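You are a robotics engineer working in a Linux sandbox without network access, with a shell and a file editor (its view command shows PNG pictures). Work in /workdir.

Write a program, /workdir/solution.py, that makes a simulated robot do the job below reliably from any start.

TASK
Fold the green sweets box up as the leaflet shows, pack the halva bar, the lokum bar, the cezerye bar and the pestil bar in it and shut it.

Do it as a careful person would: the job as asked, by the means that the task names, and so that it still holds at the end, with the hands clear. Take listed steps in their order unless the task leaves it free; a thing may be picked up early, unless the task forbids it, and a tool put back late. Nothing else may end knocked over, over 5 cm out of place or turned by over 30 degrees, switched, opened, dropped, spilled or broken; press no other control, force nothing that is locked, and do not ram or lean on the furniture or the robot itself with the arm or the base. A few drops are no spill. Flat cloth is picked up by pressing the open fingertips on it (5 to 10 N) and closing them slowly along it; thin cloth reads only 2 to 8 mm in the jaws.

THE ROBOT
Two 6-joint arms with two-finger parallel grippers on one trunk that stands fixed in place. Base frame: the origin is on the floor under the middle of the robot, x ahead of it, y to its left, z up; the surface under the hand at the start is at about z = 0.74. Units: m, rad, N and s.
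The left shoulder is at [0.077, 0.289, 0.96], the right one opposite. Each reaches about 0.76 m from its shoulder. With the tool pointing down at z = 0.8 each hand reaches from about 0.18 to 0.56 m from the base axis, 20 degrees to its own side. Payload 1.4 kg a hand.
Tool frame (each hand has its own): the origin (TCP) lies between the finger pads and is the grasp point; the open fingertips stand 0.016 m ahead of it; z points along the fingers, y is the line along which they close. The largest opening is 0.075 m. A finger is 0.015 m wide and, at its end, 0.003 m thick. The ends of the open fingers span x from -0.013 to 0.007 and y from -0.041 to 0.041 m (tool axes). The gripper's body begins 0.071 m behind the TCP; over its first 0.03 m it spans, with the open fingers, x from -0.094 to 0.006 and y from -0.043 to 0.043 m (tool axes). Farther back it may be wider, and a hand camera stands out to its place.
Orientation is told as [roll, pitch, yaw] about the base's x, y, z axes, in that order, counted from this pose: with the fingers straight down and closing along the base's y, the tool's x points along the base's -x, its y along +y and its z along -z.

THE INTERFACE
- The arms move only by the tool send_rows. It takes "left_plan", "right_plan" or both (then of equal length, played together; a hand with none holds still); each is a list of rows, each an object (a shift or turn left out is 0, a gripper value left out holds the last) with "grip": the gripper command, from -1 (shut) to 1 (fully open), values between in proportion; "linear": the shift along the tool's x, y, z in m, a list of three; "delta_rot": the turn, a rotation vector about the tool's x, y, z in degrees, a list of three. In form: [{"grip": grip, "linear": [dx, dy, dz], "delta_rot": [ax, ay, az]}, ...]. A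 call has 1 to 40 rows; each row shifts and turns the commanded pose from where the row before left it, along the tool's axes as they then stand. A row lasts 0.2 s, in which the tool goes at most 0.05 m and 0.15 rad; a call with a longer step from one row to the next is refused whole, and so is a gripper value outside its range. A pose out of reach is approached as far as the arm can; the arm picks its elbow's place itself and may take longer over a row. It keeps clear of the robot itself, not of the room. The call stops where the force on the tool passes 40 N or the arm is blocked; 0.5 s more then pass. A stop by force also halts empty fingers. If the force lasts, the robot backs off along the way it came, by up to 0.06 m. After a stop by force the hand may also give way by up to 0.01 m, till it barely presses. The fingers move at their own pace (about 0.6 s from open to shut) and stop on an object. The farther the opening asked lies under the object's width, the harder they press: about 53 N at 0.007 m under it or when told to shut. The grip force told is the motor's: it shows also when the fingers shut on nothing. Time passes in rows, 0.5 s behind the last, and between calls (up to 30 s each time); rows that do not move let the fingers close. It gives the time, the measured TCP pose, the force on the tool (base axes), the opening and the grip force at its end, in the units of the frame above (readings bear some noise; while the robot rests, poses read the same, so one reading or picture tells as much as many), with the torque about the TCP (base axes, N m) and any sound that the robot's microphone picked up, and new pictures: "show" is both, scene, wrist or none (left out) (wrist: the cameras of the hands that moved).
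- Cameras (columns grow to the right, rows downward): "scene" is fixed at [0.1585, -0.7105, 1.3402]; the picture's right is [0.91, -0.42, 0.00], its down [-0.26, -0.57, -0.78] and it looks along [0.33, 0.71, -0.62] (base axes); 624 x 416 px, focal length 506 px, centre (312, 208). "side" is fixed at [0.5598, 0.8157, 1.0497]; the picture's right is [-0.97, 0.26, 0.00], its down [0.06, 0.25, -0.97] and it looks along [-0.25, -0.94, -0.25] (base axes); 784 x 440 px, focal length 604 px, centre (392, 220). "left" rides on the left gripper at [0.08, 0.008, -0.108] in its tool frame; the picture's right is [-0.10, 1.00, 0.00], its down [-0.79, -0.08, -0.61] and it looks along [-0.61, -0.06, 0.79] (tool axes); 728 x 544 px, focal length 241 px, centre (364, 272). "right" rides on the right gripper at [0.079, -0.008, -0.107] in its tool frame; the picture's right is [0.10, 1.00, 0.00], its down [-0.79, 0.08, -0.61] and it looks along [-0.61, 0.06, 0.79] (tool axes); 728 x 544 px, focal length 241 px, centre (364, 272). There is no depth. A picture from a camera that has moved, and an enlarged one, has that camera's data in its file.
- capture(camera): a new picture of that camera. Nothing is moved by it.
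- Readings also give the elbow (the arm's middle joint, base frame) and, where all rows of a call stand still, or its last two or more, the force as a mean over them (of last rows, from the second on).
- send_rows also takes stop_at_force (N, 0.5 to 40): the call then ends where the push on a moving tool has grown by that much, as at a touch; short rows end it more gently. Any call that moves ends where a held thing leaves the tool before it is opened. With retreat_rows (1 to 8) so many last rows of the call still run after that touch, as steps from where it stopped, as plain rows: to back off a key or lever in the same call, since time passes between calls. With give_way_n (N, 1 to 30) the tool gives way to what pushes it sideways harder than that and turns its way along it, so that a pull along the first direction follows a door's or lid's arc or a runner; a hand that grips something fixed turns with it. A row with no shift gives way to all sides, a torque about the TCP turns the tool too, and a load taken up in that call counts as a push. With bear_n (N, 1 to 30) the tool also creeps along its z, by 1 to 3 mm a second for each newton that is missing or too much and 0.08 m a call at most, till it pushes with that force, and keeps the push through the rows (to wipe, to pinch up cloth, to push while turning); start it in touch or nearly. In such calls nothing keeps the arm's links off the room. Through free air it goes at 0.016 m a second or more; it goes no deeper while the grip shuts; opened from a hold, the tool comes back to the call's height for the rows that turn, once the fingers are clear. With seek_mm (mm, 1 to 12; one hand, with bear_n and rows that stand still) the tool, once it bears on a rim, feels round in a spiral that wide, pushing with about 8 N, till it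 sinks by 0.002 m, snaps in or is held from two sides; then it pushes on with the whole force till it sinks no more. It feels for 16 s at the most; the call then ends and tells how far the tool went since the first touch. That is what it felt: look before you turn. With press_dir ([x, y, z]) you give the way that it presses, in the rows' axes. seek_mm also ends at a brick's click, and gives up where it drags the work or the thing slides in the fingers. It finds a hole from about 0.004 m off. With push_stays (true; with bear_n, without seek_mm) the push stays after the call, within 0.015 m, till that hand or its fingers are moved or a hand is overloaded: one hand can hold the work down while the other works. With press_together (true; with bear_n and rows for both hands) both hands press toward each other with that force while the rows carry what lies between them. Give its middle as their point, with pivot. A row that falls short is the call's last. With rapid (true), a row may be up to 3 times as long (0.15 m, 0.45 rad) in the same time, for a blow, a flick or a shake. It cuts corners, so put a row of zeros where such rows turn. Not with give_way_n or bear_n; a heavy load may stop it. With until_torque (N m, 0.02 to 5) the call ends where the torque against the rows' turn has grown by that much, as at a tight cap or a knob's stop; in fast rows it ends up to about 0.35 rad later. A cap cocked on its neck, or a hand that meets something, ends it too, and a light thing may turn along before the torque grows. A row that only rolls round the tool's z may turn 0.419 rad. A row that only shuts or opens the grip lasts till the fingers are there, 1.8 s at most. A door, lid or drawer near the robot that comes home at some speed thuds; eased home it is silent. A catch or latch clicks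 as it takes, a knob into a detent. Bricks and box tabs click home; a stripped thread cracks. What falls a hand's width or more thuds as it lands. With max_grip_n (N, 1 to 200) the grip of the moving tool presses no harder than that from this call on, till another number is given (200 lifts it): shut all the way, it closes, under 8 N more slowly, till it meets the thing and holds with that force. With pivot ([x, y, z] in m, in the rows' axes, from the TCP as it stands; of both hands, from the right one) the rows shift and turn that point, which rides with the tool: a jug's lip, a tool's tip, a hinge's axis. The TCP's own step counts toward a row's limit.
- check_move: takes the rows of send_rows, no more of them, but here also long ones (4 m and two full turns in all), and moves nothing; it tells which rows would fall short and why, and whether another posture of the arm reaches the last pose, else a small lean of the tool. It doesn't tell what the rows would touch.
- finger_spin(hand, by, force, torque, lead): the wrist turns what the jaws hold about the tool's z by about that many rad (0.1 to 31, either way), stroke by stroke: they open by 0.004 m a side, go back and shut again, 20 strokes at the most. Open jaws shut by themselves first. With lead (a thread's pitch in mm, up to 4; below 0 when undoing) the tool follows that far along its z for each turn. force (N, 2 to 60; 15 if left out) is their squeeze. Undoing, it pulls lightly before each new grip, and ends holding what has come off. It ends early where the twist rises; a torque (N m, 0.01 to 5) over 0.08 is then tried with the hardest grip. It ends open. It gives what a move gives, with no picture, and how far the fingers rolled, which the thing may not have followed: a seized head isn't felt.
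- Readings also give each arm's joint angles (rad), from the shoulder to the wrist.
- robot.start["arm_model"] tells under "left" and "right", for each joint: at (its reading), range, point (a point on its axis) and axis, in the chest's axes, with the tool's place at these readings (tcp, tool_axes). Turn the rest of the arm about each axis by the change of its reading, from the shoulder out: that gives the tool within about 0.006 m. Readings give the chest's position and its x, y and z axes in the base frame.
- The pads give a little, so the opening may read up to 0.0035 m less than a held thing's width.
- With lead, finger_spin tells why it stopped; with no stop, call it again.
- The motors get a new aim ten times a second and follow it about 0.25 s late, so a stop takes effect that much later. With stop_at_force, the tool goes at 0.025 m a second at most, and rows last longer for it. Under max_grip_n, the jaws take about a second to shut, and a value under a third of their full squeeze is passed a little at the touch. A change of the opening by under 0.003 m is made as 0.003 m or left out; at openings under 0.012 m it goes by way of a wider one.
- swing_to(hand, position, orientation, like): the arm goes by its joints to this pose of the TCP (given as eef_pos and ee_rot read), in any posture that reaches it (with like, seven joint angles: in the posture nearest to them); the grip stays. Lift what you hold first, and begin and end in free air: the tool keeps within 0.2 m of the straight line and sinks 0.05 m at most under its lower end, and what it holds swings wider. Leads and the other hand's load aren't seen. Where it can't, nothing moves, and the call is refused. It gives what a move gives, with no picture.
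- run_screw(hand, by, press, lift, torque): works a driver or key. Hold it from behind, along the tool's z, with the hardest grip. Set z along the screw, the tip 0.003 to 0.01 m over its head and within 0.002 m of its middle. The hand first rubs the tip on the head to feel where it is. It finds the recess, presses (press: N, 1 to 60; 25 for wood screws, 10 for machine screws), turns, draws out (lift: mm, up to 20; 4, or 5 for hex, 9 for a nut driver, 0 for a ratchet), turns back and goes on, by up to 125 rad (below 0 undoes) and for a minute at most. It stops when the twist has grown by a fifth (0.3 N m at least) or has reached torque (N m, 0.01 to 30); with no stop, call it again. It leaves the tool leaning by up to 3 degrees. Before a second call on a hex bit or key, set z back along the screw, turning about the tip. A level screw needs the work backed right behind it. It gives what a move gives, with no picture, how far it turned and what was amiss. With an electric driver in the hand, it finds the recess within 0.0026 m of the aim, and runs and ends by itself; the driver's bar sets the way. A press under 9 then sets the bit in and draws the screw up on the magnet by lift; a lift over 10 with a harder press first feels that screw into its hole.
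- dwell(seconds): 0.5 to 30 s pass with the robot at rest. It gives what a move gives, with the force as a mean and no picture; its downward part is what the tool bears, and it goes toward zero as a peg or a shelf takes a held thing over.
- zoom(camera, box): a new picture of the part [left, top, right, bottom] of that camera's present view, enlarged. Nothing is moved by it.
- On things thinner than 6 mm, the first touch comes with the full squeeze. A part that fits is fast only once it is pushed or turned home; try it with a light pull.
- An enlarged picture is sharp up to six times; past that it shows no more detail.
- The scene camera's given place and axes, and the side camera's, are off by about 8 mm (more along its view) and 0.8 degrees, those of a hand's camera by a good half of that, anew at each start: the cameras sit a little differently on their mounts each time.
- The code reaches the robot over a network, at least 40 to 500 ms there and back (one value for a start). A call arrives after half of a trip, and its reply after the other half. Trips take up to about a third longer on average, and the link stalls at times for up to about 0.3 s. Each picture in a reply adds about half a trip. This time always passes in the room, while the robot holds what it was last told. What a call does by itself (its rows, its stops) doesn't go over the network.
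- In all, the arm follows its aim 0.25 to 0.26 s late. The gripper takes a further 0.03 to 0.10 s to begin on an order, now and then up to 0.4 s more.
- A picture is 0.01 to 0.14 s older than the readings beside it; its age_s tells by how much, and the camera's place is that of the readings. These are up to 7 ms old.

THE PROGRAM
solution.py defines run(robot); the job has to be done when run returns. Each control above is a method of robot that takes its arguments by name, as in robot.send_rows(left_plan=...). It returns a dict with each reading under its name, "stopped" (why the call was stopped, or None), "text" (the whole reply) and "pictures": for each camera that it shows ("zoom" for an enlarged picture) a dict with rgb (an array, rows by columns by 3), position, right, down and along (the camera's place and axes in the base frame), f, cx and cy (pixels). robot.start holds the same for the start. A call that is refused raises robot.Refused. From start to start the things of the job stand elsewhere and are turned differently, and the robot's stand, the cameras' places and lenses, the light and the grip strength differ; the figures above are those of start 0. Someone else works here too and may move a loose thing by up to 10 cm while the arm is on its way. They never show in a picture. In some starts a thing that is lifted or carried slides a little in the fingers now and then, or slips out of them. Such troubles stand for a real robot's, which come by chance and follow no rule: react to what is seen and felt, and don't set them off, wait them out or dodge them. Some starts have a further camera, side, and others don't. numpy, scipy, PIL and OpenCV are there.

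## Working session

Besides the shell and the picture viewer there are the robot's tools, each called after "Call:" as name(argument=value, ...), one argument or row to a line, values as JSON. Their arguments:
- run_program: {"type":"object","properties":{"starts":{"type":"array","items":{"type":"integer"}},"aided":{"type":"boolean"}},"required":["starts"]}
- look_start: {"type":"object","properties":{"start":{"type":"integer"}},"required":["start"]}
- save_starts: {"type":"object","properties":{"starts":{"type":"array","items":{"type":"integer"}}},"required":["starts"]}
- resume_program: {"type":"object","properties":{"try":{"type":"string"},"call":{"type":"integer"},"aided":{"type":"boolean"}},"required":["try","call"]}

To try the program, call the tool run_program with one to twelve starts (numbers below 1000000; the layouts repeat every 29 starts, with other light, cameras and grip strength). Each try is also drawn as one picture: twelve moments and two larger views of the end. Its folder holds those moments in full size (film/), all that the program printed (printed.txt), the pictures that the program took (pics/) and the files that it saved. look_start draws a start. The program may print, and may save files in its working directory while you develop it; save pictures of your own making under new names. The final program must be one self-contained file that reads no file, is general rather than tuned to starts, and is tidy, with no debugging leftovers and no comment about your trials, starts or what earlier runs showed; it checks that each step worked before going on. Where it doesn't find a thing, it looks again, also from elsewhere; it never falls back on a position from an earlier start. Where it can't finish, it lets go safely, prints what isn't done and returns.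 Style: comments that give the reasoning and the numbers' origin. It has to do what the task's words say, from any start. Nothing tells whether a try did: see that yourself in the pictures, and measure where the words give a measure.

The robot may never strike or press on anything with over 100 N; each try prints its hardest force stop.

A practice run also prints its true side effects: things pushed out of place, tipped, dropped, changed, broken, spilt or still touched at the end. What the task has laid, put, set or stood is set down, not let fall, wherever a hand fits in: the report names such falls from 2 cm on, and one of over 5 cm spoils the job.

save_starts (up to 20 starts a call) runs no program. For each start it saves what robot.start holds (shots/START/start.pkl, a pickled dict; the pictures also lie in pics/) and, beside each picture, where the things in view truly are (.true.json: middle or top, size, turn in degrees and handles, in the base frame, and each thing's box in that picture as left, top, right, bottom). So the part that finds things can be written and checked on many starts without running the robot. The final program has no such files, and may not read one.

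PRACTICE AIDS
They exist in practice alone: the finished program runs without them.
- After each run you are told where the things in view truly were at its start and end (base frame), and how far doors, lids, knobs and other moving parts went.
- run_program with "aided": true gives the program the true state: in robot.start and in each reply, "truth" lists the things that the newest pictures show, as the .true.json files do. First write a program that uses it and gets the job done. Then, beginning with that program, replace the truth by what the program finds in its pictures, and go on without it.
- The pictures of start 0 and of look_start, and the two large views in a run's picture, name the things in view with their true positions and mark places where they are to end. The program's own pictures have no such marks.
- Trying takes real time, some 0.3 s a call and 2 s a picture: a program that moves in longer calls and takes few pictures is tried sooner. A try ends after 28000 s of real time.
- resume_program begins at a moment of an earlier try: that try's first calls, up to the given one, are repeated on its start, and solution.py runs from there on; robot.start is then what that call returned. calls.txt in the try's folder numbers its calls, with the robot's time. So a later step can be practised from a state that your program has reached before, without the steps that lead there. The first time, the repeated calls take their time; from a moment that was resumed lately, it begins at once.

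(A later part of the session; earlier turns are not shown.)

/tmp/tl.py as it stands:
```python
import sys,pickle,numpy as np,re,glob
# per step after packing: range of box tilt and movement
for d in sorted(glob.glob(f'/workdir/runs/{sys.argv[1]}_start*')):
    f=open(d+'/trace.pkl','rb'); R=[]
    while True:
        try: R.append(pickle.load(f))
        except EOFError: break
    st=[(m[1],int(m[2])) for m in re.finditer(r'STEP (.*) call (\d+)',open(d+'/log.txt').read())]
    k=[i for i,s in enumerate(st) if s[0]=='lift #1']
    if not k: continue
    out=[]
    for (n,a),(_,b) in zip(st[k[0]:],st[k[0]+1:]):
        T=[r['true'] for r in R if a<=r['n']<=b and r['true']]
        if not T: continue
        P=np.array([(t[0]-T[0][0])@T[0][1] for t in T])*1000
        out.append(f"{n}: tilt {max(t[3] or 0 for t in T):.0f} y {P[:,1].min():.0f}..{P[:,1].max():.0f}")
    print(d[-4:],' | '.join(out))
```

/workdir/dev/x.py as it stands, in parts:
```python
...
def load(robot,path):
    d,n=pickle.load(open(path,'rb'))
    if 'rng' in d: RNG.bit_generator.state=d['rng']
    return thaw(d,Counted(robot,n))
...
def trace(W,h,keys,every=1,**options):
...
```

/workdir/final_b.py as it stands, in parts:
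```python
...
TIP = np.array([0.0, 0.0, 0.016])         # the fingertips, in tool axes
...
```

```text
truly, parts that move: green sweets box left lid wing turns from 90 (shut) to 0 (open) degrees: 0 at the start, 0 to 167.2 on the way, 89.5 at the end; green sweets box lid flap turns from 90 (shut) to 0 (open) degrees: 0 at the start, 0 to 128.8 on the way, 84 at the end; green sweets box lid turns from 90 (shut) to 0 (open) degrees: -0 at the start, -0 to 95.6 on the way, 95.6 at the end; green sweets box left back ear turns from 90 (shut) to 0 (open) degrees: 0 at the start, -28.6 to 155.5 on the way, 89.4 at the end; green sweets box back wall turns from 90 (shut) to 0 (open) degrees: -0 at the start, -0.4 to 90.6 on the way, 87.4 at the end; green sweets box left side turns from 90 (shut) to 0 (open) degrees: 0 at the start, 0 to 144.1 on the way, 89.7 at the end; green sweets box right lid wing turns from 90 (shut) to 0 (open) degrees: 0 at the start, 0 to 164.1 on the way, 92.8 at the end; green sweets box right back ear turns from 90 (shut) to 0 (open) degrees: 0 at the start, -54.3 to 161.1 on the way, 91.2 at the end
{'side-': 2, 'flap edge': 2, 'wing+': 2, 'cezerye back': 1}

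start 1042: the program ran to its end; ended at 2174 s after 1183 calls; force stops 0; side effects: none; picture: runs/109_start1042/film.png
truly, at the start (base frame, m): green sweets box middle [0.332, 0.013, 0.741], turned 3.0 degrees; halva bar middle [0.384, 0.402, 0.749], turned -8.0 degrees; green sweets box inside top [0.332, 0.015, 0.743], turned 3.0 degrees; lokum bar middle [0.574, 0.344, 0.749], turned -119.0 degrees; cezerye bar middle [0.54, -0.379, 0.749], turned -5.0 degrees; pestil bar middle [0.318, -0.281, 0.749], turned -94.0 degrees; green sweets box wall top middle [0.337, -0.102, 0.741], turned to -0.0 degrees (shut 90.0, open 0.0); green sweets box front wall middle [0.336, -0.076, 0.741], turned to -0.0 degrees (shut 90.0, open 0.0); green sweets box lid middle [0.323, 0.186, 0.741], turned to -0.0 degrees (shut 90.0, open 0.0); green sweets box inner wall middle [0.339, -0.128, 0.741], turned to 0.0 degrees (shut 90.0, open 0.0); green sweets box back wall middle [0.327, 0.102, 0.741], turned to -0.0 degrees (shut 90.0, open 0.0); green sweets box right lid wing middle [0.432, 0.194, 0.741], turned to 0.0 degrees (shut 90.0, open 0.0); green sweets box lid flap middle [0.319, 0.265, 0.741], turned to 0.0 degrees (shut 90.0, open 0.0); green sweets box left front ear middle [0.217, -0.085, 0.741], turned to -0.0 degrees (shut 90.0, open 0.0); green sweets box right back ear middle [0.446, 0.107, 0.741], turned to 0.0 degrees (shut 90.0, open 0.0); green sweets box left lid wing middle [0.215, 0.183, 0.741], turned to 0.0 degrees (shut 90.0, open 0.0)
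truly, at the end (base frame, m): green sweets box middle [0.337, 0.068, 0.741], turned -31.0 degrees; green sweets box inside top [0.338, 0.069, 0.743], turned -31.0 degrees; green sweets box left back ear middle [0.309, 0.159, 0.764], turned to 89.3 degrees (shut 90.0, open 0.0); green sweets box left lid wing middle [0.261, 0.118, 0.77], turned to 92.4 degrees (shut 90.0, open 0.0); green sweets box back wall middle [0.372, 0.126, 0.764], turned to 87.2 degrees (shut 90.0, open 0.0); green sweets box left side middle [0.254, 0.117, 0.764], turned to 89.2 degrees (shut 90.0, open 0.0); green sweets box lid middle [0.341, 0.074, 0.786], turned to 92.8 degrees (shut 90.0, open 0.0); green sweets box right back ear middle [0.431, 0.085, 0.764], turned to 89.4 degrees (shut 90.0, open 0.0); green sweets box left front ear middle [0.246, 0.048, 0.764], turned to 89.6 degrees (shut 90.0, open 0.0); green sweets box wall top middle [0.305, 0.013, 0.787], turned to 89.3 degrees (shut 90.0, open 0.0); green sweets box lid flap middle [0.309, 0.02, 0.768], turned to 86.7 degrees (shut 90.0, open 0.0); green sweets box inner wall middle [0.307, 0.016, 0.764], turned to 89.8 degrees (shut 90.0, open 0.0); green sweets box front wall middle [0.303, 0.01, 0.764], turned to 89.3 degrees (shut 90.0, open 0.0); green sweets box right front ear middle [0.363, -0.022, 0.764], turned to 89.6 degrees (shut 90.0, open 0.0); green sweets box right side middle [0.42, 0.018, 0.764], turned to 89.3 degrees (shut 90.0, open 0.0)
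truly, parts that move: green sweets box wall top turns from 90 (shut) to 0 (open) degrees: -0 at the start, -0 to 91.9 on the way, 89.3 at the end; green sweets box front wall turns from 90 (shut) to 0 (open) degrees: -0 at the start, -0.1 to 91.7 on the way, 89.3 at the end; green sweets box lid turns from 90 (shut) to 0 (open) degrees: -0 at the start, -0 to 92.8 on the way, 92.8 at the end; green sweets box inner wall turns from 90 (shut) to 0 (open) degrees: 0 at the start, -0.2 to 124 on the way, 89.8 at the end; green sweets box back wall turns from 90 (shut) to 0 (open) degrees: -0 at the start, -0.4 to 90.6 on the way, 87.2 at the end; green sweets box right lid wing turns from 90 (shut) to 0 (open) degrees: 0 at the start, 0 to 161 on the way, 90 at the end; green sweets box lid flap turns from 90 (shut) to 0 (open) degrees: 0 at the start, 0 to 133.1 on the way, 86.7 at the end; green sweets box left front ear turns from 90 (shut) to 0 (open) degrees: -0 at the start, -12.5 to 154.8 on the way, 89.6 at the end
{'side+ edge': 2, 'side-': 2, 'inner edge': 2, 'wing+ edge': 2, 'wing-': 2, 'cezerye back': 1}
```

```bash
cd /workdir; sed -n '/STEP lift #1/,$p' runs/109_start1033/log.txt | grep -v "SEARCH same" | sed 's/front [0-9]* top [0-9]* inner [0-9]* //; s/fear. [0-9]* //g' | cut -c1-170
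```

```text
STEP lift #1 call 1326 t 2214 real 3293 cpu 204
SLIDE -9 [ -0.001   0.126 -26.382]
READY right 62 1.17
look 1329 r 108/162 off [6.0, 5.0, 1.0] 0 
look 1348 lrss 826/1204 off [4.0, 5.0, 1.0] 1 
  now [449.0, 37.0] 45 flap 68 side+ 90 bear+ 89 wing+ 95 side- 90 bear- 91 wing- 90 h20 l8 c-14 p4
READY right 190 0.89
RESYNC left [-19.1, 8.9, -44.5]
look 1356 l 56/90 off [5.0, 5.0, 1.0] 1 
look 1359 r 134/221 off [4.0, 8.0, 1.0] 1 
  SEARCH moved 0.77 0.77
look 1382 lrss 711/923 off [5.0, 6.0, 1.0] 1 
  now [474.0, 29.0] 44 back 6 flap 69 side+ 90 bear+ 87 wing+ 92 side- 90 bear- 92 wing- 88 h20 l6 c-14 p4
STEP lift #2 call 1385 t 2311 real 3476 cpu 213
READY right 190 0.82
look 1390 l 73/96 off [6.0, 4.0, 1.0] 1 
look 1393 r 116/204 off [6.0, 5.0, 1.0] 1 
look 1418 lrss 619/779 off [4.0, 6.0, 1.0] 1 
  now [478.0, 25.0] 45 back 24 flap 69 side+ 90 bear+ 90 wing+ 93 side- 89 bear- 92 wing- 87 h4 l4 c-12 p-2
STEP raise #1 call 1421 t 2368 real 3586 cpu 216
READY left 2362 0.85
RESYNC left [3.4, 0.3, 20.8]
look 1427 r 114/144 off [5.0, 7.0, 1.0] 1 
look 1430 l 261/371 off [7.0, 6.0, 1.0] 0 
look 1461 lrss 704/1136 off [6.0, 5.0, 0.0] 0 
  now [480.0, 24.0] 44 back 49 lid 24 flap 70 side+ 91 bear+ 89 wing+ 92 side- 90 bear- 91 wing- 87 h2 l6 c-16 p2
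STEP cezerye back #1 call 1464 t 2442 real 3706 cpu 224
READY right 457 1.1
look 1468 r 191/232 off [6.0, 6.0, 0.0] 0 
look 1477 lrss 838/1229 off [6.0, 5.0, 0.0] 0 
  now [480.0, 24.0] 44 back 49 lid 25 flap 69 side+ 90 bear+ 90 wing+ 96 side- 90 bear- 91 wing- 88 h4 l8 c8 p4
STEP shut #1 call 1480 t 2470 real 3735 cpu 226
SLIDE 0.34 [ -0.032  -0.017 -31.02 ]
READY right 122 1.01
look 1483 r 115/146 off [5.0, 5.0, 0.0] 0 
look 1498 lrss 795/1213 off [6.0, 5.0, 0.0] 0 wing- 85/90
  now [446.0, 4.0] 14 back 50 lid 23 flap 69 side+ 90 bear+ 91 wing+ 93 side- 89 bear- 90 wing- 85 h6 l8 c8 p8
READY left 971 0.98
look 1505 r 122/172 off [5.0, 4.0, 0.0] 0 wing- 85/90
look 1508 l 56/95 off [6.0, 5.0, 0.0] 0 wing- 85/90
TUCK 180
  SCAN ('bear+',) [91.] [84.] 9 2
  SCAN ('bear+',) [91.] [84.] 9 1
look 1528 lrss 751/1088 off [6.0, 5.0, 0.0] 1 
  now [455.0, -4.0] 19 back 90 lid 46 flap 58 side+ 90 bear+ 91 wing+ 92 side- 89 bear- 90 wing- 89 h6 l8 c10 p4
MISS 0.7
out of reach right [ 0.485 -0.092  0.859] -0.076
out of reach right [ 0.485 -0.092  0.859] -0.075
out of reach right [ 0.485 -0.092  0.859] -0.075
out of reach right [ 0.485 -0.092  0.859] -0.075
  SCAN ('wing-',) [88.] [93.] 9 -12
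  SCAN ('wing-',) [88.] [96.] 9 0
look 1557 lrss 577/872 off [6.0, 5.0, 1.0] 0 bear- 90/94
  now [458.0, -2.0] 19 back 92 lid 71 flap 91 side+ 90 bear+ 91 wing+ 92 side- 89 bear- 90 wing- 88 h6 l8 c10 p4
  PEEK 1562 back 91 lid 72 flap 90 side+ 91 wing+ 94 side- 90 wing- 89 0
out of reach right [ 0.488 -0.103  0.824] -0.007
out of reach right [ 0.49  -0.108  0.828] -0.056
out of reach right [ 0.492 -0.114  0.832] -0.118
out of reach right [ 0.494 -0.12   0.836] -0.21
TROUBLE the flap has missed the box
look 1575 lrss 765/1242 off [5.0, 4.0, 1.0] 0 wing- 86/89
  now [461.0, -7.0] 19 back 53 lid 45 flap 73 side+ 90 bear+ 91 wing+ 94 side- 89 bear- 90 wing- 86 h6 l8 c10 p8
STEP shut #2 call 1578 t 2628 real 3990 cpu 257
READY left 1962 0.95
look 1581 r 175/201 off [6.0, 4.0, 1.0] 0 wing- 86/89
look 1584 l 68/115 off [6.0, 4.0, 1.0] 0 
TUCK 36
  SCAN ('back', 'lid') [90. 61.] [88. 68.] 112 185
look 1599 lrss 693/954 off [5.0, 6.0, 1.0] 0 
  now [461.0, -6.0] 19 back 86 lid 70 flap 54 side+ 90 bear+ 89 wing+ 94 side- 90 bear- 87 wing- 89 h6 l8 c10 p8
MISS 0.9
  SCAN ('bear+',) [89.] [63.] 24 -62
  SCAN ('bear-',) [87.] [63.] 19 38
  SCAN ('back', 'lid') [102.  61.] [68. 96.] 123 102
  SEARCH moved 0.63 0.63
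look 1627 lrss 554/876 off [6.0, 5.0, 1.0] 1 flap 66/72 bear- 86/90
  now [456.0, 17.0] 18 back 89 lid 78 flap 66 side+ 90 bear+ 87 wing+ 93 side- 90 bear- 86 wing- 88 h6 l8 c10 p8
  PEEK 1632 back 90 lid 76 flap 73 wing+ 94 side- 90 wing- 89 0
TROUBLE the flap has missed the box
look 1647 lrss 759/1247 off [5.0, 5.0, 1.0] 1 
  now [460.0, 15.0] 19 back 55 lid 49 flap 69 side+ 90 bear+ 88 wing+ 94 side- 90 bear- 86 wing- 89 h6 l6 c6 p4
STEP flap again #1 call 1650 t 2737 real 4169 cpu 275
READY right 7 1.03
  SCAN ('flap',) [69.] [3.] 13 -36
  SCAN ('wing+',) [94.] [21.] 22 -6
  SCAN ('wing-',) [89.] [75.] 8 29
  SCAN ('flap',) [69.] [3.] 12 -31
  SCAN ('wing+',) [94.] [21.] 22 -2
  SCAN ('wing-',) [89.] [75.] 8 28
look 1654 rlss 623/1248 off [5.0, 4.0, 1.0] 1 wing- 75/89
  SCAN ('wing-',) [75.] [87.] 39 55
  SCAN ('wing-',) [75.] [87.] 39 53
look 1698 lrss 975/1508 off [5.0, 5.0, 1.0] 0 
  now [460.0, 17.0] 19 back 12 lid 22 flap 75 side+ 90 bear+ 89 wing+ 95 side- 89 bear- 87 wing- 86 h2 l6 c6 p2
STEP raise #2 call 1701 t 2824 real 4299 cpu 284
READY left 272 0.96
look 1705 r 106/129 off [5.0, 6.0, 1.0] 0 
look 1708 l 83/130 off [7.0, 6.0, 1.0] 0 
look 1738 lrss 814/1241 off [5.0, 5.0, 1.0] 0 wing- 85/89
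  now [460.0, 17.0] 19 back 31 lid 24 flap 76 side+ 90 bear+ 89 wing+ 96 side- 89 bear- 87 wing- 85 h2 l6 c8 p6
STEP shut #3 call 1741 t 2891 real 4399 cpu 291
READY left 458 0.76
look 1743 l 78/119 off [6.0, 4.0, 1.0] 0 wing- 85/89
TUCK 36
look 1765 lrss 684/996 off [5.0, 6.0, 1.0] 0 back 94/90 lid 54/58 flap 66/61 wing- 86/89
  now [460.0, 18.0] 19 back 94 lid 54 flap 66 side+ 89 bear+ 88 wing+ 95 side- 89 bear- 87 wing- 86 h2 l4 c10 p14
MISS 1.4
look 1791 lrss 596/964 off [6.0, 5.0, 1.0] 0 wing- 85/89
  now [461.0, 17.0] 19 back 89 lid 77 flap 122 side+ 89 bear+ 86 wing+ 95 side- 89 bear- 87 wing- 85 h2 l4 c10 p14
  PEEK 1796 back 88 lid 78 flap 120 wing- 89 0
  tucked lag [1.0, -0.0, -1.0] [ 0.5 -0.8 -3. ]
look 1816 lrss 690/1032 off [5.0, 5.0, 1.0] 0 flap 80/77 bear- 87/90
  now [461.0, 15.0] 19 back 83 lid 60 flap 80 side+ 89 bear+ 86 wing+ 95 side- 89 bear- 87 wing- 86 h2 l8 c8 p4
  PEEK 1821 back 82 lid 62 flap 77 side- 90 wing- 89 0
TROUBLE the lid does not stay shut
look 1830 lrss 799/1254 off [5.0, 5.0, 1.0] 0 wing- 85/89
  now [461.0, 15.0] 19 back 54 lid 44 flap 78 side+ 89 bear+ 87 wing+ 94 side- 89 bear- 88 wing- 85 h-2 l8 c8 p4
STEP shut #4 call 1833 t 3024 real 4640 cpu 315
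READY left 559 0.91
look 1836 r 154/181 off [6.0, 4.0, 1.0] 1 wing- 85/89
look 1839 l 70/119 off [7.0, 5.0, 1.0] 0 wing- 85/89
TUCK 36
look 1855 lrss 708/1003 off [6.0, 5.0, 1.0] 0 wing- 86/89
  now [462.0, 15.0] 19 back 86 lid 63 flap 64 side+ 90 bear+ 87 wing+ 94 side- 90 bear- 86 wing- 86 h-2 l4 c10 p12
MISS 0.7
look 1881 lrss 598/958 off [6.0, 5.0, 1.0] 1 flap 122/112 bear- 84/89 wing- 86/89
  now [460.0, 20.0] 19 back 90 lid 76 flap 122 side+ 90 bear+ 86 wing+ 94 side- 90 bear- 84 wing- 86 h-2 l4 c10 p12
  PEEK 1886 back 89 lid 78 flap 113 wing- 89 0
  tucked lag [6.0, 3.0, -3.0] [ 1.1 -1.8 -3. ]
look 1908 lrss 678/1016 off [5.0, 5.0, 1.0] 0 bear- 84/90
  now [469.0, 16.0] 19 back 83 lid 66 flap 78 side+ 89 bear+ 86 wing+ 93 side- 90 bear- 84 wing- 87 h-2 l-20 c8 p-8
  PEEK 1913 back 84 lid 65 flap 77 wing+ 93 wing- 89 0
TROUBLE the lid does not stay shut
look 1923 lrss 769/1208 off [5.0, 5.0, 1.0] 0 wing- 85/89
  now [469.0, 16.0] 19 back 52 lid 47 flap 75 side+ 89 bear+ 87 wing+ 93 side- 90 bear- 85 wing- 85 h-6 l6 c8 p4
STEP flap again #2 call 1926 t 3166 real 4873 cpu 338
GIVE UP real time
STEP end call 1928 t 3183 real 4883 cpu 338
  PEEK 1930 top 91 back 52 lid 47 flap 77 wing+ 93 side- 90 wing- 89 0
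```

```bash
cd /workdir; python3 /tmp/tl.py 109 | cut -c1-260; for d in runs/109_*; do echo -n "${d: -4} "; sed -n '/STEP lift #1/,$p' $d/log.txt | grep -o "^STEP [a-z ]*#[0-9]\|^SLIDE\|^RESYNC\|^TROUBLE.*\|caught\| h-\?[0-9].*\|  now \[[^]]*\] -\?[0-9]*" | sed 's/STEP /|/; s/  now //; s/\.0//g' | tr '\n' ' ' | cut -c1-420; echo; done; sed -n '/STEP halva #1/,/STEP cezerye #1/p' runs/109_start1033/log.txt | grep -v "SEARCH same\|^look" | sed 's/front .*wing- [0-9]*//' | cut -c1-150; python3 - <<'E'
import pickle,glob,numpy as np
for d in sorted(glob.glob('/workdir/runs/109_*')):
    s=pickle.load(open(sorted(glob.glob(d+'/state_*.pkl'))[-1],'rb'))[0]; print(d[-4:],{k[0]:np.round(v).tolist() for k,v in s['packed'].items()})
E
```

```text
1031 lift #1: tilt 11 y -7..0 | raise #1: tilt 0 y 0..1 | cezerye back #1: tilt 0 y 0..0 | shut #1: tilt 1 y -30..0
1032 lift #1: tilt 4 y -0..76 | raise #1: tilt 0 y 0..2 | cezerye back #1: tilt 0 y 0..0 | shut #1: tilt 0 y -2..2
1033 lift #1: tilt 7 y -14..42 | lift #2: tilt 9 y -8..0 | raise #1: tilt 0 y 0..0 | cezerye back #1: tilt 0 y 0..0 | shut #1: tilt 1 y -10..9 | shut #2: tilt 0 y -1..24 | flap again #1: tilt 0 y -2..4 | raise #2: tilt 0 y 0..0 | shut #3: tilt 0 y -2..0 | shut
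1034 lift #1: tilt 9 y 0..63 | lift #2: tilt 2 y -8..0 | raise #1: tilt 0 y 0..0 | cezerye back #1: tilt 0 y 0..0 | shut #1: tilt 0 y -3..0
1035 lift #1: tilt 5 y 0..72 | raise #1: tilt 0 y 0..2 | cezerye back #1: tilt 0 y 0..0 | shut #1: tilt 0 y 0..5
1036 lift #1: tilt 9 y -3..0 | raise #1: tilt 0 y 0..1 | cezerye back #1: tilt 0 y 0..0 | shut #1: tilt 0 y 0..10
1037 lift #1: tilt 13 y -26..3 | raise #1: tilt 0 y -1..0 | cezerye back #1: tilt 0 y 0..0 | shut #1: tilt 0 y -1..10
1038 lift #1: tilt 6 y -3..1 | raise #1: tilt 0 y 0..0 | cezerye back #1: tilt 0 y 0..0 | shut #1: tilt 0 y -3..0
1039 lift #1: tilt 6 y 0..6 | raise #1: tilt 0 y 0..1 | cezerye back #1: tilt 0 y 0..0 | shut #1: tilt 0 y 0..10
1040 lift #1: tilt 4 y -2..0 | raise #1: tilt 0 y 0..0 | cezerye back #1: tilt 0 y 0..0 | shut #1: tilt 0 y 0..5
1041 lift #1: tilt 4 y -0..1 | raise #1: tilt 0 y 0..0 | cezerye back #1: tilt 0 y 0..0 | shut #1: tilt 0 y -9..0
1042 lift #1: tilt 2 y 0..4 | raise #1: tilt 0 y 0..0 | cezerye back #1: tilt 0 y 0..0 | shut #1: tilt 0 y 0..9
1031 |lift #1 SLIDE [473, 63] 49  h10 l10 c-14 p8 [473, 63] 50  h10 l10 c-14 p8 |raise #1 [473, 64] 51  h8 l8 c-18 p8 |cezerye back #1 [474, 64] 51  h10 l10 c10 p8 |shut #1 SLIDE [482, 27] -6  h10 l10 c10 p8 [482, 27] -6  h10 l26 c14 p20 [483, 37] -5  h10 l26 c14 p20 [484, 39] -6  h10 l26 c14 p20 [484, 38] -5  h10 l26 c14 p20 

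1032 |lift #1 SLIDE [354, 13] -10  h2 l6 c-8 p8 [352, 14] -8  h-2 l4 c-6 p6 |raise #1 [354, 15] -8  h-2 l8 c-8 p8 |cezerye back #1 [353, 15] -8  h2 l6 c12 p8 |shut #1 [356, 13] -8  h2 l12 c20 p8 [356, 12] -8  h2 l12 c20 p8 caught [356, 11] -7  h2 l12 c20 p8 [356, 11] -7  h2 l12 c20 p8 

1033 |lift #1 SLIDE [449, 37] 45  h20 l8 c-14 p4 RESYNC [474, 29] 44  h20 l6 c-14 p4 |lift #2 [478, 25] 45  h4 l4 c-12 p-2 |raise #1 RESYNC [480, 24] 44  h2 l6 c-16 p2 |cezerye back #1 [480, 24] 44  h4 l8 c8 p4 |shut #1 SLIDE [446, 4] 14  h6 l8 c8 p8 [455, -4] 19  h6 l8 c10 p4 [458, -2] 19  h6 l8 c10 p4 TROUBLE the flap has missed the box [461, -7] 19  h6 l8 c10 p8 |shut #2 [461, -6] 19  h6 l8 c10 p8 [456, 17] 18  h6 l8 c

1034 |lift #1 SLIDE [386, -81] 40  h8 l6 c-16 p4 [394, -89] 40  h10 l0 c-16 p-2 |lift #2 [397, -91] 40  h12 l-2 c-18 p-2 |raise #1 [398, -92] 40  h14 l-2 c-18 p-4 |cezerye back #1 [397, -91] 41  h12 l-2 c4 p-2 |shut #1 [398, -91] 40  h12 l0 c6 p4 [399, -91] 40  h12 l0 c6 p4 [399, -95] 40  h12 l0 c6 p4 [399, -94] 40  h12 l0 c6 p4 

1035 |lift #1 SLIDE [353, -17] -25  h8 l6 c-8 p8 [353, -16] -24  h8 l4 c-10 p10 |raise #1 [353, -15] -24  h8 l4 c-8 p10 |cezerye back #1 [353, -15] -24  h8 l4 c8 p8 |shut #1 [354, -14] -23  h8 l20 c20 p20 [356, -12] -23  h8 l20 c20 p20 [356, -11] -23  h8 l20 c20 p20 [356, -12] -23  h8 l20 c20 p20 

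1036 |lift #1 [381, 25] -23  h4 l4 c-16 p4 |raise #1 [381, 25] -23  h4 l4 c-18 p4 |cezerye back #1 [381, 25] -23  h4 l6 c8 p4 |shut #1 [381, 25] -23  h4 l6 c20 p4 [384, 33] -22  h4 l6 c20 p4 [386, 35] -22  h4 l6 c20 p4 [386, 35] -22  h4 l6 c20 p4 

1037 |lift #1 RESYNC [324, 90] -146  h0 l2 c-12 p6 |raise #1 [324, 93] -147  h2 l0 c-14 p6 |cezerye back #1 [323, 92] -147  h2 l4 c16 p2 |shut #1 [322, 92] -147  h2 l20 c20 p2 [328, 87] -150  h2 l20 c20 p2 [329, 86] -151  h2 l20 c20 p2 [330, 86] -151  h2 l20 c20 p2 

1038 |lift #1 [402, 88] 149  h4 l6 c-6 p8 |raise #1 [402, 88] 148  h4 l4 c-8 p8 |cezerye back #1 [402, 87] 148  h4 l6 c-2 p8 |shut #1 [405, 89] 148  h4 l16 c6 p16 [404, 88] 148  h4 l16 c6 p16 [405, 87] 148  h4 l16 c6 p16 [405, 88] 148  h4 l16 c6 p16 

1039 |lift #1 SLIDE [365, -109] -47  h6 l-2 c-14 p6 [362, -109] -46  h4 l-2 c-14 p6 |raise #1 [363, -108] -46  h8 l-2 c-14 p4 |cezerye back #1 [362, -108] -46  h8 l0 c10 p6 |shut #1 [364, -107] -46  h8 l-2 c14 p6 [364, -106] -46  h8 l-2 c14 p6 [366, -104] -47  h8 l-2 c14 p6 [367, -104] -47  h8 l-2 c14 p6 

1040 |lift #1 [449, -60] -19  h4 l8 c-12 p2 |raise #1 [449, -60] -19  h6 l6 c-12 p2 |cezerye back #1 [450, -60] -19  h8 l8 c8 p4 |shut #1 [450, -60] -19  h8 l22 c22 p4 [451, -59] -19  h8 l22 c22 p4 [453, -57] -19  h8 l22 c22 p4 [453, -57] -19  h8 l22 c22 p4 

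1041 |lift #1 [470, 49] 10  h14 l12 c-8 p4 |raise #1 [471, 50] 10  h18 l14 c-8 p4 |cezerye back #1 [473, 49] 10  h10 l10 c6 p8 |shut #1 [475, 42] 11  h18 l20 c6 p-8 [477, 38] 11  h18 l20 c6 p-8 [477, 37] 11  h18 l20 c6 p-8 [477, 37] 11  h18 l20 c6 p-8 

1042 |lift #1 [328, 65] -35  h4 l2 c-10 p-4 |raise #1 [329, 65] -34  h4 l4 c-10 p-4 |cezerye back #1 [328, 64] -35  h6 l4 c10 p-2 |shut #1 [329, 64] -35  h6 l-20 c12 p10 [333, 71] -30  h6 l-20 c12 p10 [334, 72] -30  h6 l-20 c12 p10 [334, 72] -30  h6 l-20 c12 p10 

STEP halva #1 call 1037 t 1721 real 2700 cpu 145
READY left 1440 0.98
PACK halva 60 left 16 0 0 0.068
  near [3.0, -1.0, 0.0] 0 0.85
  grip 31.9 6.3
RESYNC left [5.7, -15.4, 10.6]
  grip 31.9 6.1
  now [470.0, -65.0] 79 
STEP lokum #1 call 1082 t 1802 real 2788 cpu 151
READY left 675 1.07
PACK lokum 20 left -24 0 0 0.068
  near [-14.0, 32.0, 0.0] 5 0.96
  laid [[469.0, 149.0], [428.0, 74.0]]
TROUBLE the lokum bar has moved
RESYNC left [-20.2, -1.2, -2.7]
  SCAN ('wing+',) [96.] [90.] 7 19
  SEARCH moved 0.75 0.75
  now [483.0, -26.0] 83  h18
STEP lokum #2 call 1092 t 1821 real 2813 cpu 158
READY left 675 1.13
PACK lokum 20 left -24 0 0 0.068
RESYNC left [26.6, 2.7, -1.0]
  near [-1.0, -1.0, 0.0] 0 0.96
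  grip 31.9 6.3
STOP stopped in row 1 (left hand): the held thing left the tool; the comman [[0.1, 0.5, -1.2], [-2.1, -0.6, -1.0]]
TROUBLE the lokum bar is not in the jaws
  now [483.0, -26.0] 83  h18
STEP lokum #3 call 1118 t 1867 real 2855 cpu 163
  now [483.0, -27.0] 83  h18
  bar lokum [453.0, 390.0] 0.76
  laid [[420.0, 123.0], [400.0, 41.0]]
READY left 675 1.05
PACK lokum 20 left -24 0 0 0.068
RESYNC left [10.6, -7.7, -14.7]
  near [1.0, 1.0, 0.0] 1 0.97
  grip 31.9 5.8
RESYNC left [-5.2, -7.5, -24.8]
  SEARCH moved 0.8 0.8
  SEARCH moved 0.8 0.8
RESYNC left [9.2, 10.3, 27.8]
TROUBLE the box has moved
RESYNC left [9.5, -9.8, 12.7]
  now [453.0, -88.0] 71  h20
STEP lokum #4 call 1161 t 1936 real 2931 cpu 170
  now [453.0, -88.0] 71  h20
  bar lokum [448.0, 388.0] 0.75
  laid [[452.0, 199.0], [449.0, 114.0]]
READY left 315 0.71
PACK lokum 20 left -40 0 0 0.068
RESYNC left [-15.4, 7.7, -23.3]
  near [32.0, -69.0, 0.0] -2 0.78
  laid [[398.0, 147.0], [391.0, 62.0]]
TROUBLE the lokum bar has moved
RESYNC left [12.6, -9.3, 15.9]
  now [453.0, -88.0] 71  h20
STEP lokum #5 call 1174 t 1957 real 2958 cpu 177
READY left 315 0.7
PACK lokum 20 left -40 0 0 0.068
RESYNC left [-9.1, 5.2, -21.8]
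  near [-0.0, 1.0, 0.0] 3 0.95
  grip 31.9 6.3
RESYNC left [-0.9, -14.3, -15.5]
  grip 31.9 6.4
  now [453.0, -88.0] 71  h20
STEP cezerye #1 call 1216 t 2025 real 3053 cpu 183
1031 {'h': [60, 10], 'l': [32, 26], 'c': [-20, 14], 'p': [-60, 20]}
1032 {'h': [14, 2], 'l': [-17, 12], 'c': [69, 20], 'p': [-60, 8]}
1033 {'h': [78, -6], 'l': [26, 6], 'c': [-8, 8], 'p': [-60, 4]}
1034 {'h': [63, 12], 'l': [29, 0], 'c': [-14, 6], 'p': [-51, 4]}
1035 {'h': [-17, 8], 'l': [23, 20], 'c': [66, 20], 'p': [-60, 20]}
1036 {'h': [63, 4], 'l': [23, 6], 'c': [-14, 20], 'p': [-60, 4]}
1037 {'h': [-57, 2], 'l': [-26, 20], 'c': [5, 20], 'p': [69, 2]}
1038 {'h': [-57, 4], 'l': [-29, 16], 'c': [14, 6], 'p': [54, 16]}
1039 {'h': [20, 8], 'l': [54, -2], 'c': [-14, 14], 'p': [-60, 6]}
1040 {'h': [17, 8], 'l': [-8, 22], 'c': [75, 22], 'p': [-57, 4]}
1041 {'h': [32, 18], 'l': [63, 20], 'c': [-17, 6], 'p': [-60, -8]}
1042 {'h': [63, 6], 'l': [23, -20], 'c': [-20, 12], 'p': [-60, 10]}
```

```bash
cd /workdir; grep -c RESYNC runs/10[89]_*/log.txt | sed 's/runs.//; s/_start/ /; s/.log.txt//' | tr '\n' ' '; echo; grep -n "STEP\|RESYNC\|STOP\|out of reach" runs/109_start1033/log.txt | awk '/STEP/{s=$2" "$3" "$4" "$5" "$6;next}{print s,$0}' | cut -c1-150 | head -24; sed -n '/^class Hand/,/^class World/p' dev/core.py; sed -n '/def play/,/def place_view/p' dev/core.py
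```

```text
108 1002:3 108 1005:0 108 1008:2 108 1011:0 108 1014:1 108 1015:0 108 1016:0 108 1017:1 108 1018:0 108 1020:0 108 1022:0 108 1024:0 109 1031:5 109 1032:3 109 1033:16 109 1034:0 109 1035:0 109 1036:0 109 1037:3 109 1038:0 109 1039:1 109 1040:1 109 1041:0 109 1042:0 
roll #1 call 516 t 106:STOP stopped in row 2 (right hand): the held thing left the tool; the comma [[0.4, 1.7, 2.8], [0.6, 1.2, 1.7]]
roll #1 call 516 t 107:STOP stopped in row 3 (right hand): the held thing left the tool; the comma [[1.2, 0.9, 1.8], [1.1, 2.5, 2.4]]
roll #1 call 516 t 108:STOP stopped in row 3 (right hand): the held thing left the tool; the comma [[-0.3, 0.6, 1.6], [0.3, 1.6, 1.0]]
roll #1 call 516 t 109:STOP stopped in row 3 (right hand): the held thing left the tool; the comma [[0.4, 1.1, 1.7], [0.0, -0.4, 0.3]]
fear- #2 call 603 t 118:TROUBLE out of reach
roll #2 call 611 t 131:STOP stopped in row 2 (right hand): the held thing left the tool; the comma [[0.0, 0.7, 2.5], [-1.1, -0.6, 0.7]]
roll #2 call 611 t 132:STOP stopped in row 2 (right hand): the held thing left the tool; the comma [[1.0, 2.1, 4.1], [-1.2, -0.6, 5.4]]
halva #1 call 1037 t 228:RESYNC left [5.7, -15.4, 10.6]
lokum #1 call 1082 t 239:RESYNC left [-20.2, -1.2, -2.7]
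lokum #2 call 1092 t 247:RESYNC left [26.6, 2.7, -1.0]
lokum #2 call 1092 t 250:STOP stopped in row 1 (left hand): the held thing left the tool; the comman [[0.1, 0.5, -1.2], [-2.1, -0.6, -1.0]]
lokum #3 call 1118 t 261:RESYNC left [10.6, -7.7, -14.7]
lokum #3 call 1118 t 264:RESYNC left [-5.2, -7.5, -24.8]
lokum #3 call 1118 t 268:RESYNC left [9.2, 10.3, 27.8]
lokum #3 call 1118 t 270:RESYNC left [9.5, -9.8, 12.7]
lokum #4 call 1161 t 280:RESYNC left [-15.4, 7.7, -23.3]
lokum #4 call 1161 t 284:RESYNC left [12.6, -9.3, 15.9]
lokum #5 call 1174 t 290:RESYNC left [-9.1, 5.2, -21.8]
lokum #5 call 1174 t 293:RESYNC left [-0.9, -14.3, -15.5]
cezerye #1 call 1216 t 301:RESYNC left [2.6, -1.2, 29.5]
pestil #1 call 1248 t 311:RESYNC left [-9.3, 2.0, -17.2]
pestil #2 call 1288 t 326:RESYNC left [11.0, -1.8, 19.1]
lift #1 call 1326 t 342:RESYNC left [-19.1, 8.9, -44.5]
raise #1 call 1421 t 359:RESYNC left [3.4, 0.3, 20.8]
class Hand:
    """One arm. Its true pose differs from the read one by `err`: six joint offsets, six gear plays, a shift and a turn
    that change with posture, the fingertips' offset and the camera's turn on its mount."""
    load = NO_LOAD                    # balls round what it carries, in tool axes
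    def __init__(self, start, name):
        self.name, self.chain = name, Chain(start, name)
        self.q = self.chain.q0.copy()
        self.slack = np.zeros(6)      # side of the gear play that each joint rests on, -1 to 1
        self.read(start)
        self.cmd = self.q.copy()      # joint angles of the commanded pose
        self.sense = np.zeros(6)      # side of the friction band that the command is on
        # How far each joint's command leads it, going down and going up (rad): friction and sag, refined by `learn`.
        self.band = np.array([[-6, -25, -26, -14, -10, -11], [6, 25, 10, 17, 10, 11]]) / 1000
        self.aim = self.q.copy()      # joint angles wanted at the end of the last move
        self.push = np.zeros(6)       # force and torque about the TCP that it is to exert
        self.extra = np.zeros(3)      # the part of that force which makes up for a panel's resistance
        self.opening = OPEN
        self.holds = None             # the panel that it presses on the table
        self.err = np.zeros(24)
    def read(self, r):
        self.stands_at(np.array(r[self.name + '_eef_pos'], float), rot_of(r[self.name + '_ee_rot']), np.array(r[self.name + '_joint angles'], float)[JOINTS])
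        self.force = np.array(r[self.name + '_ft_force'], float)
        self.width = float(r[self.name + '_grip_width'])
    def stands_at(self, p_read, R_read, q):
        """The pose is told more finely than the joint angles, so these are fitted to it."""
        self.p_read, self.R_read = p_read, R_read
        p, R, J = self.chain.jac(q)
        q = q + np.linalg.solve(J.T @ J + 1e-5 * np.eye(6), J.T @ np.r_[p_read - p, lg(R_read @ R.T)])
        self.travel = np.abs(q - self.q)
        self.slack = np.clip(self.slack + (q - self.q) / 0.012, -1, 1)
        self.q = q
    def true(self, q=None, err=None, slack=None):
        """The hand's true pose at these joint readings."""
        q = self.q if q is None else q
        e = self.err if err is None else err
        slack = self.slack if slack is None else slack
        p, R = self.chain.fk(q + e[:6] + e[6:12] * slack)
        return p + e[12:15] + R @ e[18:21], rv(e[15:18]) @ R
    def camera(self, err=None):
        e = self.err if err is None else err
        p, R = self.true(err=e)
        Q = rv(e[21:24])
        return p + R @ (PEAK + Q @ (self.eye[0] - PEAK)), R @ Q @ self.eye[1]
    def key(self, q=None):
        s = Key(*self.true(q), self.width, ask=self.opening)
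        s.push = self.push
        return s
    def tip(self, point=TIP):
        p, R = self.true()
        return p + R @ point
    def solve(self, p, R, slack):
        """Joint readings at which the hand truly has this pose."""
        e = self.err
        shift = e[:6] + e[6:12] * slack
        q, room, _ = self.chain.ik(p - e[12:15] - R @ e[18:21], rv(-e[15:18]) @ R)
        return q - shift, room
    def command(self, q, sense, push):
        lo, hi = self.band
        q = self.chain.loaded(q, push) if np.any(push) else q
        return np.clip(q + (lo + hi) / 2 + sense * (hi - lo) / 2, self.chain.lo + 0.01, self.chain.hi - 0.01)
    def told(self, p, R, push):
        """Roughly the pose that is commanded when the hand truly has this one."""
        return self.chain.fk(self.command(self.solve(p, R, 0)[0], 0, push))
    def learn(self, before):
        """A move against next to no force shows how far each joint trails its command."""
        miss = self.aim - self.q
        for j in np.flatnonzero((np.abs(self.sense) == 1) & (((self.q - before) * self.sense > 0.004) | (miss * self.sense > 0))):
            self.band[int(self.sense[j] > 0), j] += 0.5 * np.clip(miss[j], -0.012, 0.012)
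        middle, half = np.clip(self.band.mean(0), -0.04, 0.04), np.clip((self.band[1] - self.band[0]) / 2, 0.002, 0.05)
        self.band = np.array([middle - half, middle + half])
    def follow(self, poses, pushes):
        """Commands that lead the hand through true poses, each a friction band ahead of the joints."""
        out, slack = [], self.slack.copy()
        if not np.any(self.push):
            self.aim = self.q
        for i, (p, R) in enumerate(poses):
            q, room = self.solve(p, R, slack)
            if room < 0 and room < self.chain.ik(*self.chain.fk(self.aim))[1] - 0.005:
                # The arm would stray far from a pose that is out of reach, so it waits for the next.
                note('out of reach', self.name, np.round(p, 3), round(room, 3))
                q = self.aim
            slack = np.clip(slack + (q - self.aim) / 0.012, -1, 1)
            self.sense = np.clip(self.sense + (q - self.aim) / 0.002, -1, 1)
            self.aim = q
            self.push = np.array(pushes[i], float)
            out.append(self.command(q, self.sense, self.push))
        return out
    def rows(self, commands):
        """Rows for send_rows, each within its limits of 0.05 m and 0.15 rad."""
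        out = []
        for q in commands:
            (p0, Ra), (p1, Rb) = self.chain.fk(self.cmd), self.chain.fk(q)
            w = lg(Ra.T @ Rb)
            n = int(max(np.linalg.norm(p1 - p0) / 0.049, np.linalg.norm(w) / 0.148)) + 1
            for i in range(n):
                out.append({'linear': ((Ra @ rv(w * i / n)).T @ (p1 - p0) / n).tolist(), 'delta_rot': np.degrees(w / n).tolist()})
            self.cmd = q
        return out

def between(a, b, point=TIP, step=0.02, turn=6.0, least=1):
    """Poses from a (left out) to b that move the given tool point along a straight line."""
    (pa, Ra), (pb, Rb) = a, b
    ta, tb, w = pa + Ra @ point, pb + Rb @ point, lg(Rb @ Ra.T)
    n = max(least, int(max(np.linalg.norm(tb - ta) / step, np.degrees(np.linalg.norm(w)) / turn)) + 1)
    out = []
    for u in np.arange(1, n + 1) / n:
        R = rv(u * w) @ Ra
        out.append((ta + u * (tb - ta) - R @ point, R))
    return out

WOOD = np.float32([0.21, 0, -0.36])      # the table's usual red, green and blue over its green, as logarithms
def white_balance(view):
    """Gains for red, green and blue that take out a camera's colour cast. The commonest warm colour on the table is its wood."""
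    uv = view.project(np.transpose(grid(np.arange(0.22, 0.65, 0.005), np.arange(-0.5, 0.5, 0.005), [TABLE])))[0]
    u, v = uv[np.all((uv > 0) & (uv < view.size - 1), 1)].astype(int).T
    hue = np.log(cv2.GaussianBlur(view.rgb.astype(np.float32), (0, 0), 1.5)[v, u] + 6)
    hue -= hue[:, 1:2].copy()
    hue = np.r_[[WOOD], hue[(hue[:, 0] > 0.02) & (hue[:, 0] - hue[:, 2] > 0.2)]]
    alike = max((np.linalg.norm(hue - colour, axis=1) < 0.07 for colour in hue[::20]), key=lambda m: m @ (hue[:, 0] - hue[:, 2] - 0.2))
    return np.exp(WOOD - hue[alike].mean(0))

LOCAL_SD = [0.0015] * 3 + [0.006] * 3            # the part of an arm's error that changes with posture (m, rad)
FINE = (0.012, 0.006, 0.003, 0.002, 0.0015)      # how far from its expected place an edge is sought, round by round
WIDE = (0.03, 0.02) + FINE
class World:
    def play(self, commands, opening=None, rest=2, **options):
        """Send joint commands and jaw openings, 40 rows a call. False if the robot stopped or fell short."""
        plans = {h: self.hands[h].rows(c) for h, c in commands.items()}
        for h, w in (opening or {}).items():
            w = np.atleast_1d(w)
            self.hands[h].opening = w[-1]
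            plans[h] = plans.get(h) or [{} for _ in w]
            for i, width in enumerate(w):
                plans[h][i * len(plans[h]) // len(w)]['grip'] = float(np.clip(2 * width / OPEN - 1, -1, 1))
        n = max(map(len, plans.values())) + rest
        for i in range(0, n, 40):
            part = {h + '_plan': [dict(row) for row in (p + [{'linear': [0, 0, 0]}] * n)[i:min(n, i + 40)]] for h, p in plans.items()}
            r = self.took(self.robot.send_rows(**part, **options))
            if any(w in r['text'] for w in ('click','thud','crack')): note('SOUND',self.robot.n,[l for l in r['text'].split('\n') if any(w in l for w in ('click','thud','crack'))])
            self.clicks += r['text'].count('click')
            self.slipped = 'left the tool' in (r['stopped'] or '')
            # A row that falls short does no harm if the arm catches up by the last one.
            short = ' '.join(re.findall(r'out of reach[^:]*: row ([\d ]+)', r['text'])).split()
            if short: note('SHORT', [l[-120:] for l in r['text'].split('\n') if 'reach' in l])
            if r['stopped'] or str(min(n - i, 40)) in short:
                note('STOP', r['stopped'] and r['stopped'][:70], [r[h + '_ft_force'] for h in HANDS])
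                # A stop makes the measured poses the commanded ones, so a hand that holds the box down has to press anew.
                for h, hand in self.hands.items():
                    if r['stopped'] or h in plans:
                        push, hand.cmd, hand.aim, hand.push = hand.push, hand.q.copy(), hand.q.copy(), np.zeros(6)
                        if hand.holds and h not in plans and self.slipped:
                            self.took(self.robot.send_rows(**{h + '_plan': hand.rows(hand.follow([hand.true()] * 2, [push / 2, push]))}))
                return False
        return True
    def shift_state(self, dx):
        b = self.box
        self.box = Box(b.pos + dx[:3], axis_turn((0, 0, 1), dx[3]) @ b.R, {n: b.ang[n] + np.degrees(d) for n, d in zip(HINGES, dx[4:])})
        for h, hand in self.hands.items():
            hand.err += dx[self.slot[h]]
        for c in self.fixed:
            self.cam_err[c] += dx[self.slot[c]]
    def loosen(self, shift, turn, creases=0.0):
        """The box may have shifted (m) and turned, and its free creases may have moved (degrees), by about this much."""
        creases = np.radians(creases) * np.array([n in self.free for n in HINGES])
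        self.P[:self.NB, :self.NB] += np.diag(np.square(np.r_[shift, shift, 0, np.radians(turn), creases]))
    def pin(self, angles):
        """Creases that are locked at known angles."""
        k = [4 + HINGES.index(n) for n in angles]
        self.box, self.free = self.box.with_(angles), self.free - set(angles)
        self.P[k], self.P[:, k], self.P[k, k] = 0, 0, 0.01 ** 2
    def place_view(self, camera, pic):
```

```bash
cd /workdir; cat > /tmp/tl4.py <<'E'
import sys,pickle,numpy as np
from scipy.spatial.transform import Rotation as Ro
d,a,b,h=sys.argv[1:5]; f=open(f'/workdir/runs/{d}/trace.pkl','rb'); R=[]
while True:
    try: R.append(pickle.load(f))
    except EOFError: break
C={int(l.split()[0]):l for l in open(f'/workdir/runs/{d}/calls.txt') if l[0].isdigit()}
R=[r for r in R if int(a)<=r['n']<=int(b)]; TIP=np.array([0,0,0.016])
def s(v): return ','.join(str(int(round(x))) for x in v)
for r in R:
    H=r['hands'][h]; p,Q=H['pose']; pa,Qa=H['aim']; T=r['true']; c=C.get(r['n'],'')
    print(r['n'],f"{r['t']:.1f}",'cap' if 'capture' in c else 'L' if 'left_plan' in c else 'R',s((p+Q@TIP)*1000),'lag',s((pa+Qa@TIP-p-Q@TIP)*1000),f"{np.degrees(Ro.from_matrix(Qa@Q.T).magnitude()):.0f}d",f"w{H['width']*1000:.0f}",'| box '+s(T[0][:2]*1000) if T else '')
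E
python3 /tmp/tl4.py 109_start1033 1054 1104 left; sed -n 1060,1062p runs/109_start1033/calls.txt | cut -c1-250; grep -B1 RESYNC runs/109_start103[127]/log.txt | cut -c1-110 | grep RESYNC
```

```text
1054 1764.1 R 522,472,748 lag 2,1,-1 0d w32 | box 460,-61
1055 1765.7 R 529,474,771 lag -5,-1,-21 2d w32 | box 460,-61
1056 1767.3 R 522,473,757 lag 2,-1,-1 0d w32 | box 460,-61
1057 1769.0 R 531,474,779 lag -8,-2,-20 3d w32 | box 460,-61
1058 1770.6 R 524,474,767 lag 0,-2,-2 0d w32 | box 460,-61
1059 1772.0 R 524,472,770 lag 0,1,-2 0d w32 | box 460,-61
1060 1773.7 R 527,473,801 lag -3,-1,-14 2d w32 | box 460,-61
1061 1778.4 R 477,-12,832 lag -6,15,-11 2d w32 | box 460,-61
1063 1780.8 R 460,27,787 lag 13,-21,14 5d w32 | box 460,-59
1064 1782.8 R 459,24,786 lag 13,-20,-4 5d w32 | box 460,-59
1065 1784.0 R 458,24,786 lag 14,-18,-10 5d w32 | box 460,-59
1066 1785.2 R 458,24,785 lag 15,-18,-10 5d w32 | box 460,-59
1067 1786.4 R 458,24,785 lag 15,-18,-10 5d w32 | box 460,-59
1068 1787.6 R 458,24,784 lag 15,-18,-9 5d w32 | box 460,-59
1069 1789.2 R 458,24,782 lag 14,-18,-28 5d w32 | box 460,-59
1070 1790.5 R 457,24,782 lag 16,-18,-26 5d w32 | box 460,-59
1071 1791.7 R 457,24,781 lag 16,-18,-26 5d w32 | box 460,-59
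1072 1792.9 R 457,24,780 lag 16,-19,-24 5d w32 | box 461,-59
1073 1794.2 R 456,25,777 lag 17,-19,-26 5d w32 | box 461,-59
1074 1795.8 R 456,23,777 lag 17,-17,-26 5d w39 | box 461,-59
1075 1797.4 R 462,15,787 lag 10,-8,-21 3d w39 | box 463,-64
1076 1799.0 R 467,1,794 lag 6,5,-4 1d w39 | box 465,-70
1077 1800.7 R 474,16,805 lag -3,-12,9 3d w39 | box 465,-70
1078 1801.9 R 466,5,809 lag 9,4,12 2d w39 | box 465,-70
1083 1810.1 R 466,4,810 lag 9,5,11 2d w39 | box 465,-70
1084 1811.8 R 466,4,810 lag 9,5,10 2d w68 | box 465,-70
1085 1815.6 R 449,374,805 lag 13,-11,3 2d w68 | box 478,-31
1087 1819.7 R 284,298,912 lag 20,1,3 3d w68 | box 478,-31
1088 1821.3 R 283,298,912 lag 20,1,3 4d w68 | box 478,-31
1093 1830.4 R 281,297,912 lag 21,2,3 4d w68 | box 478,-31
1094 1834.0 R 475,398,807 lag -27,-3,1 4d w68 | box 478,-31
1096 1836.5 R 420,391,773 lag 27,4,14 4d w68 | box 478,-31
1097 1837.9 R 427,388,764 lag 21,6,10 3d w68 | box 478,-31
1098 1839.2 R 446,399,774 lag -2,-6,-1 2d w68 | box 478,-31
1099 1840.4 R 434,391,772 lag 12,4,1 3d w68 | box 478,-31
1100 1841.6 R 427,388,764 lag 20,6,10 3d w68 | box 478,-31
1101 1843.2 R 430,389,746 lag 17,6,9 2d w68 | box 478,-31
1102 1844.4 R 441,395,744 lag 3,-2,3 1d w68 | box 478,-31
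1103 1845.7 R 436,391,747 lag 10,3,1 2d w68 | box 478,-31
1104 1846.9 R 445,394,750 lag 0,0,-3 0d w68 | box 478,-31
1060 1773.7 s send_rows
1061 1778.4 s send_rows
1062 1778.7 s capture
runs/109_start1031/log.txt:RESYNC left [29.5, -5.2, 48.2]
runs/109_start1031/log.txt:RESYNC right [19.2, 9.2, 22.3]
runs/109_start1031/log.txt:RESYNC right [-16.6, -7.3, -18.5]
runs/109_start1031/log.txt:RESYNC left [13.8, 0.4, 13.6]
runs/109_start1031/log.txt:RESYNC left [-7.2, 3.6, -21.0]
runs/109_start1032/log.txt:RESYNC left [6.5, -27.5, 10.7]
runs/109_start1032/log.txt:RESYNC left [-19.4, 3.1, -1.2]
runs/109_start1032/log.txt:RESYNC left [6.2, 8.6, -21.5]
runs/109_start1037/log.txt:RESYNC right [-1.4, -3.9, 28.5]
runs/109_start1037/log.txt:RESYNC right [-10.2, -3.6, -15.7]
runs/109_start1037/log.txt:RESYNC left [-3.6, 18.6, 15.2]
```

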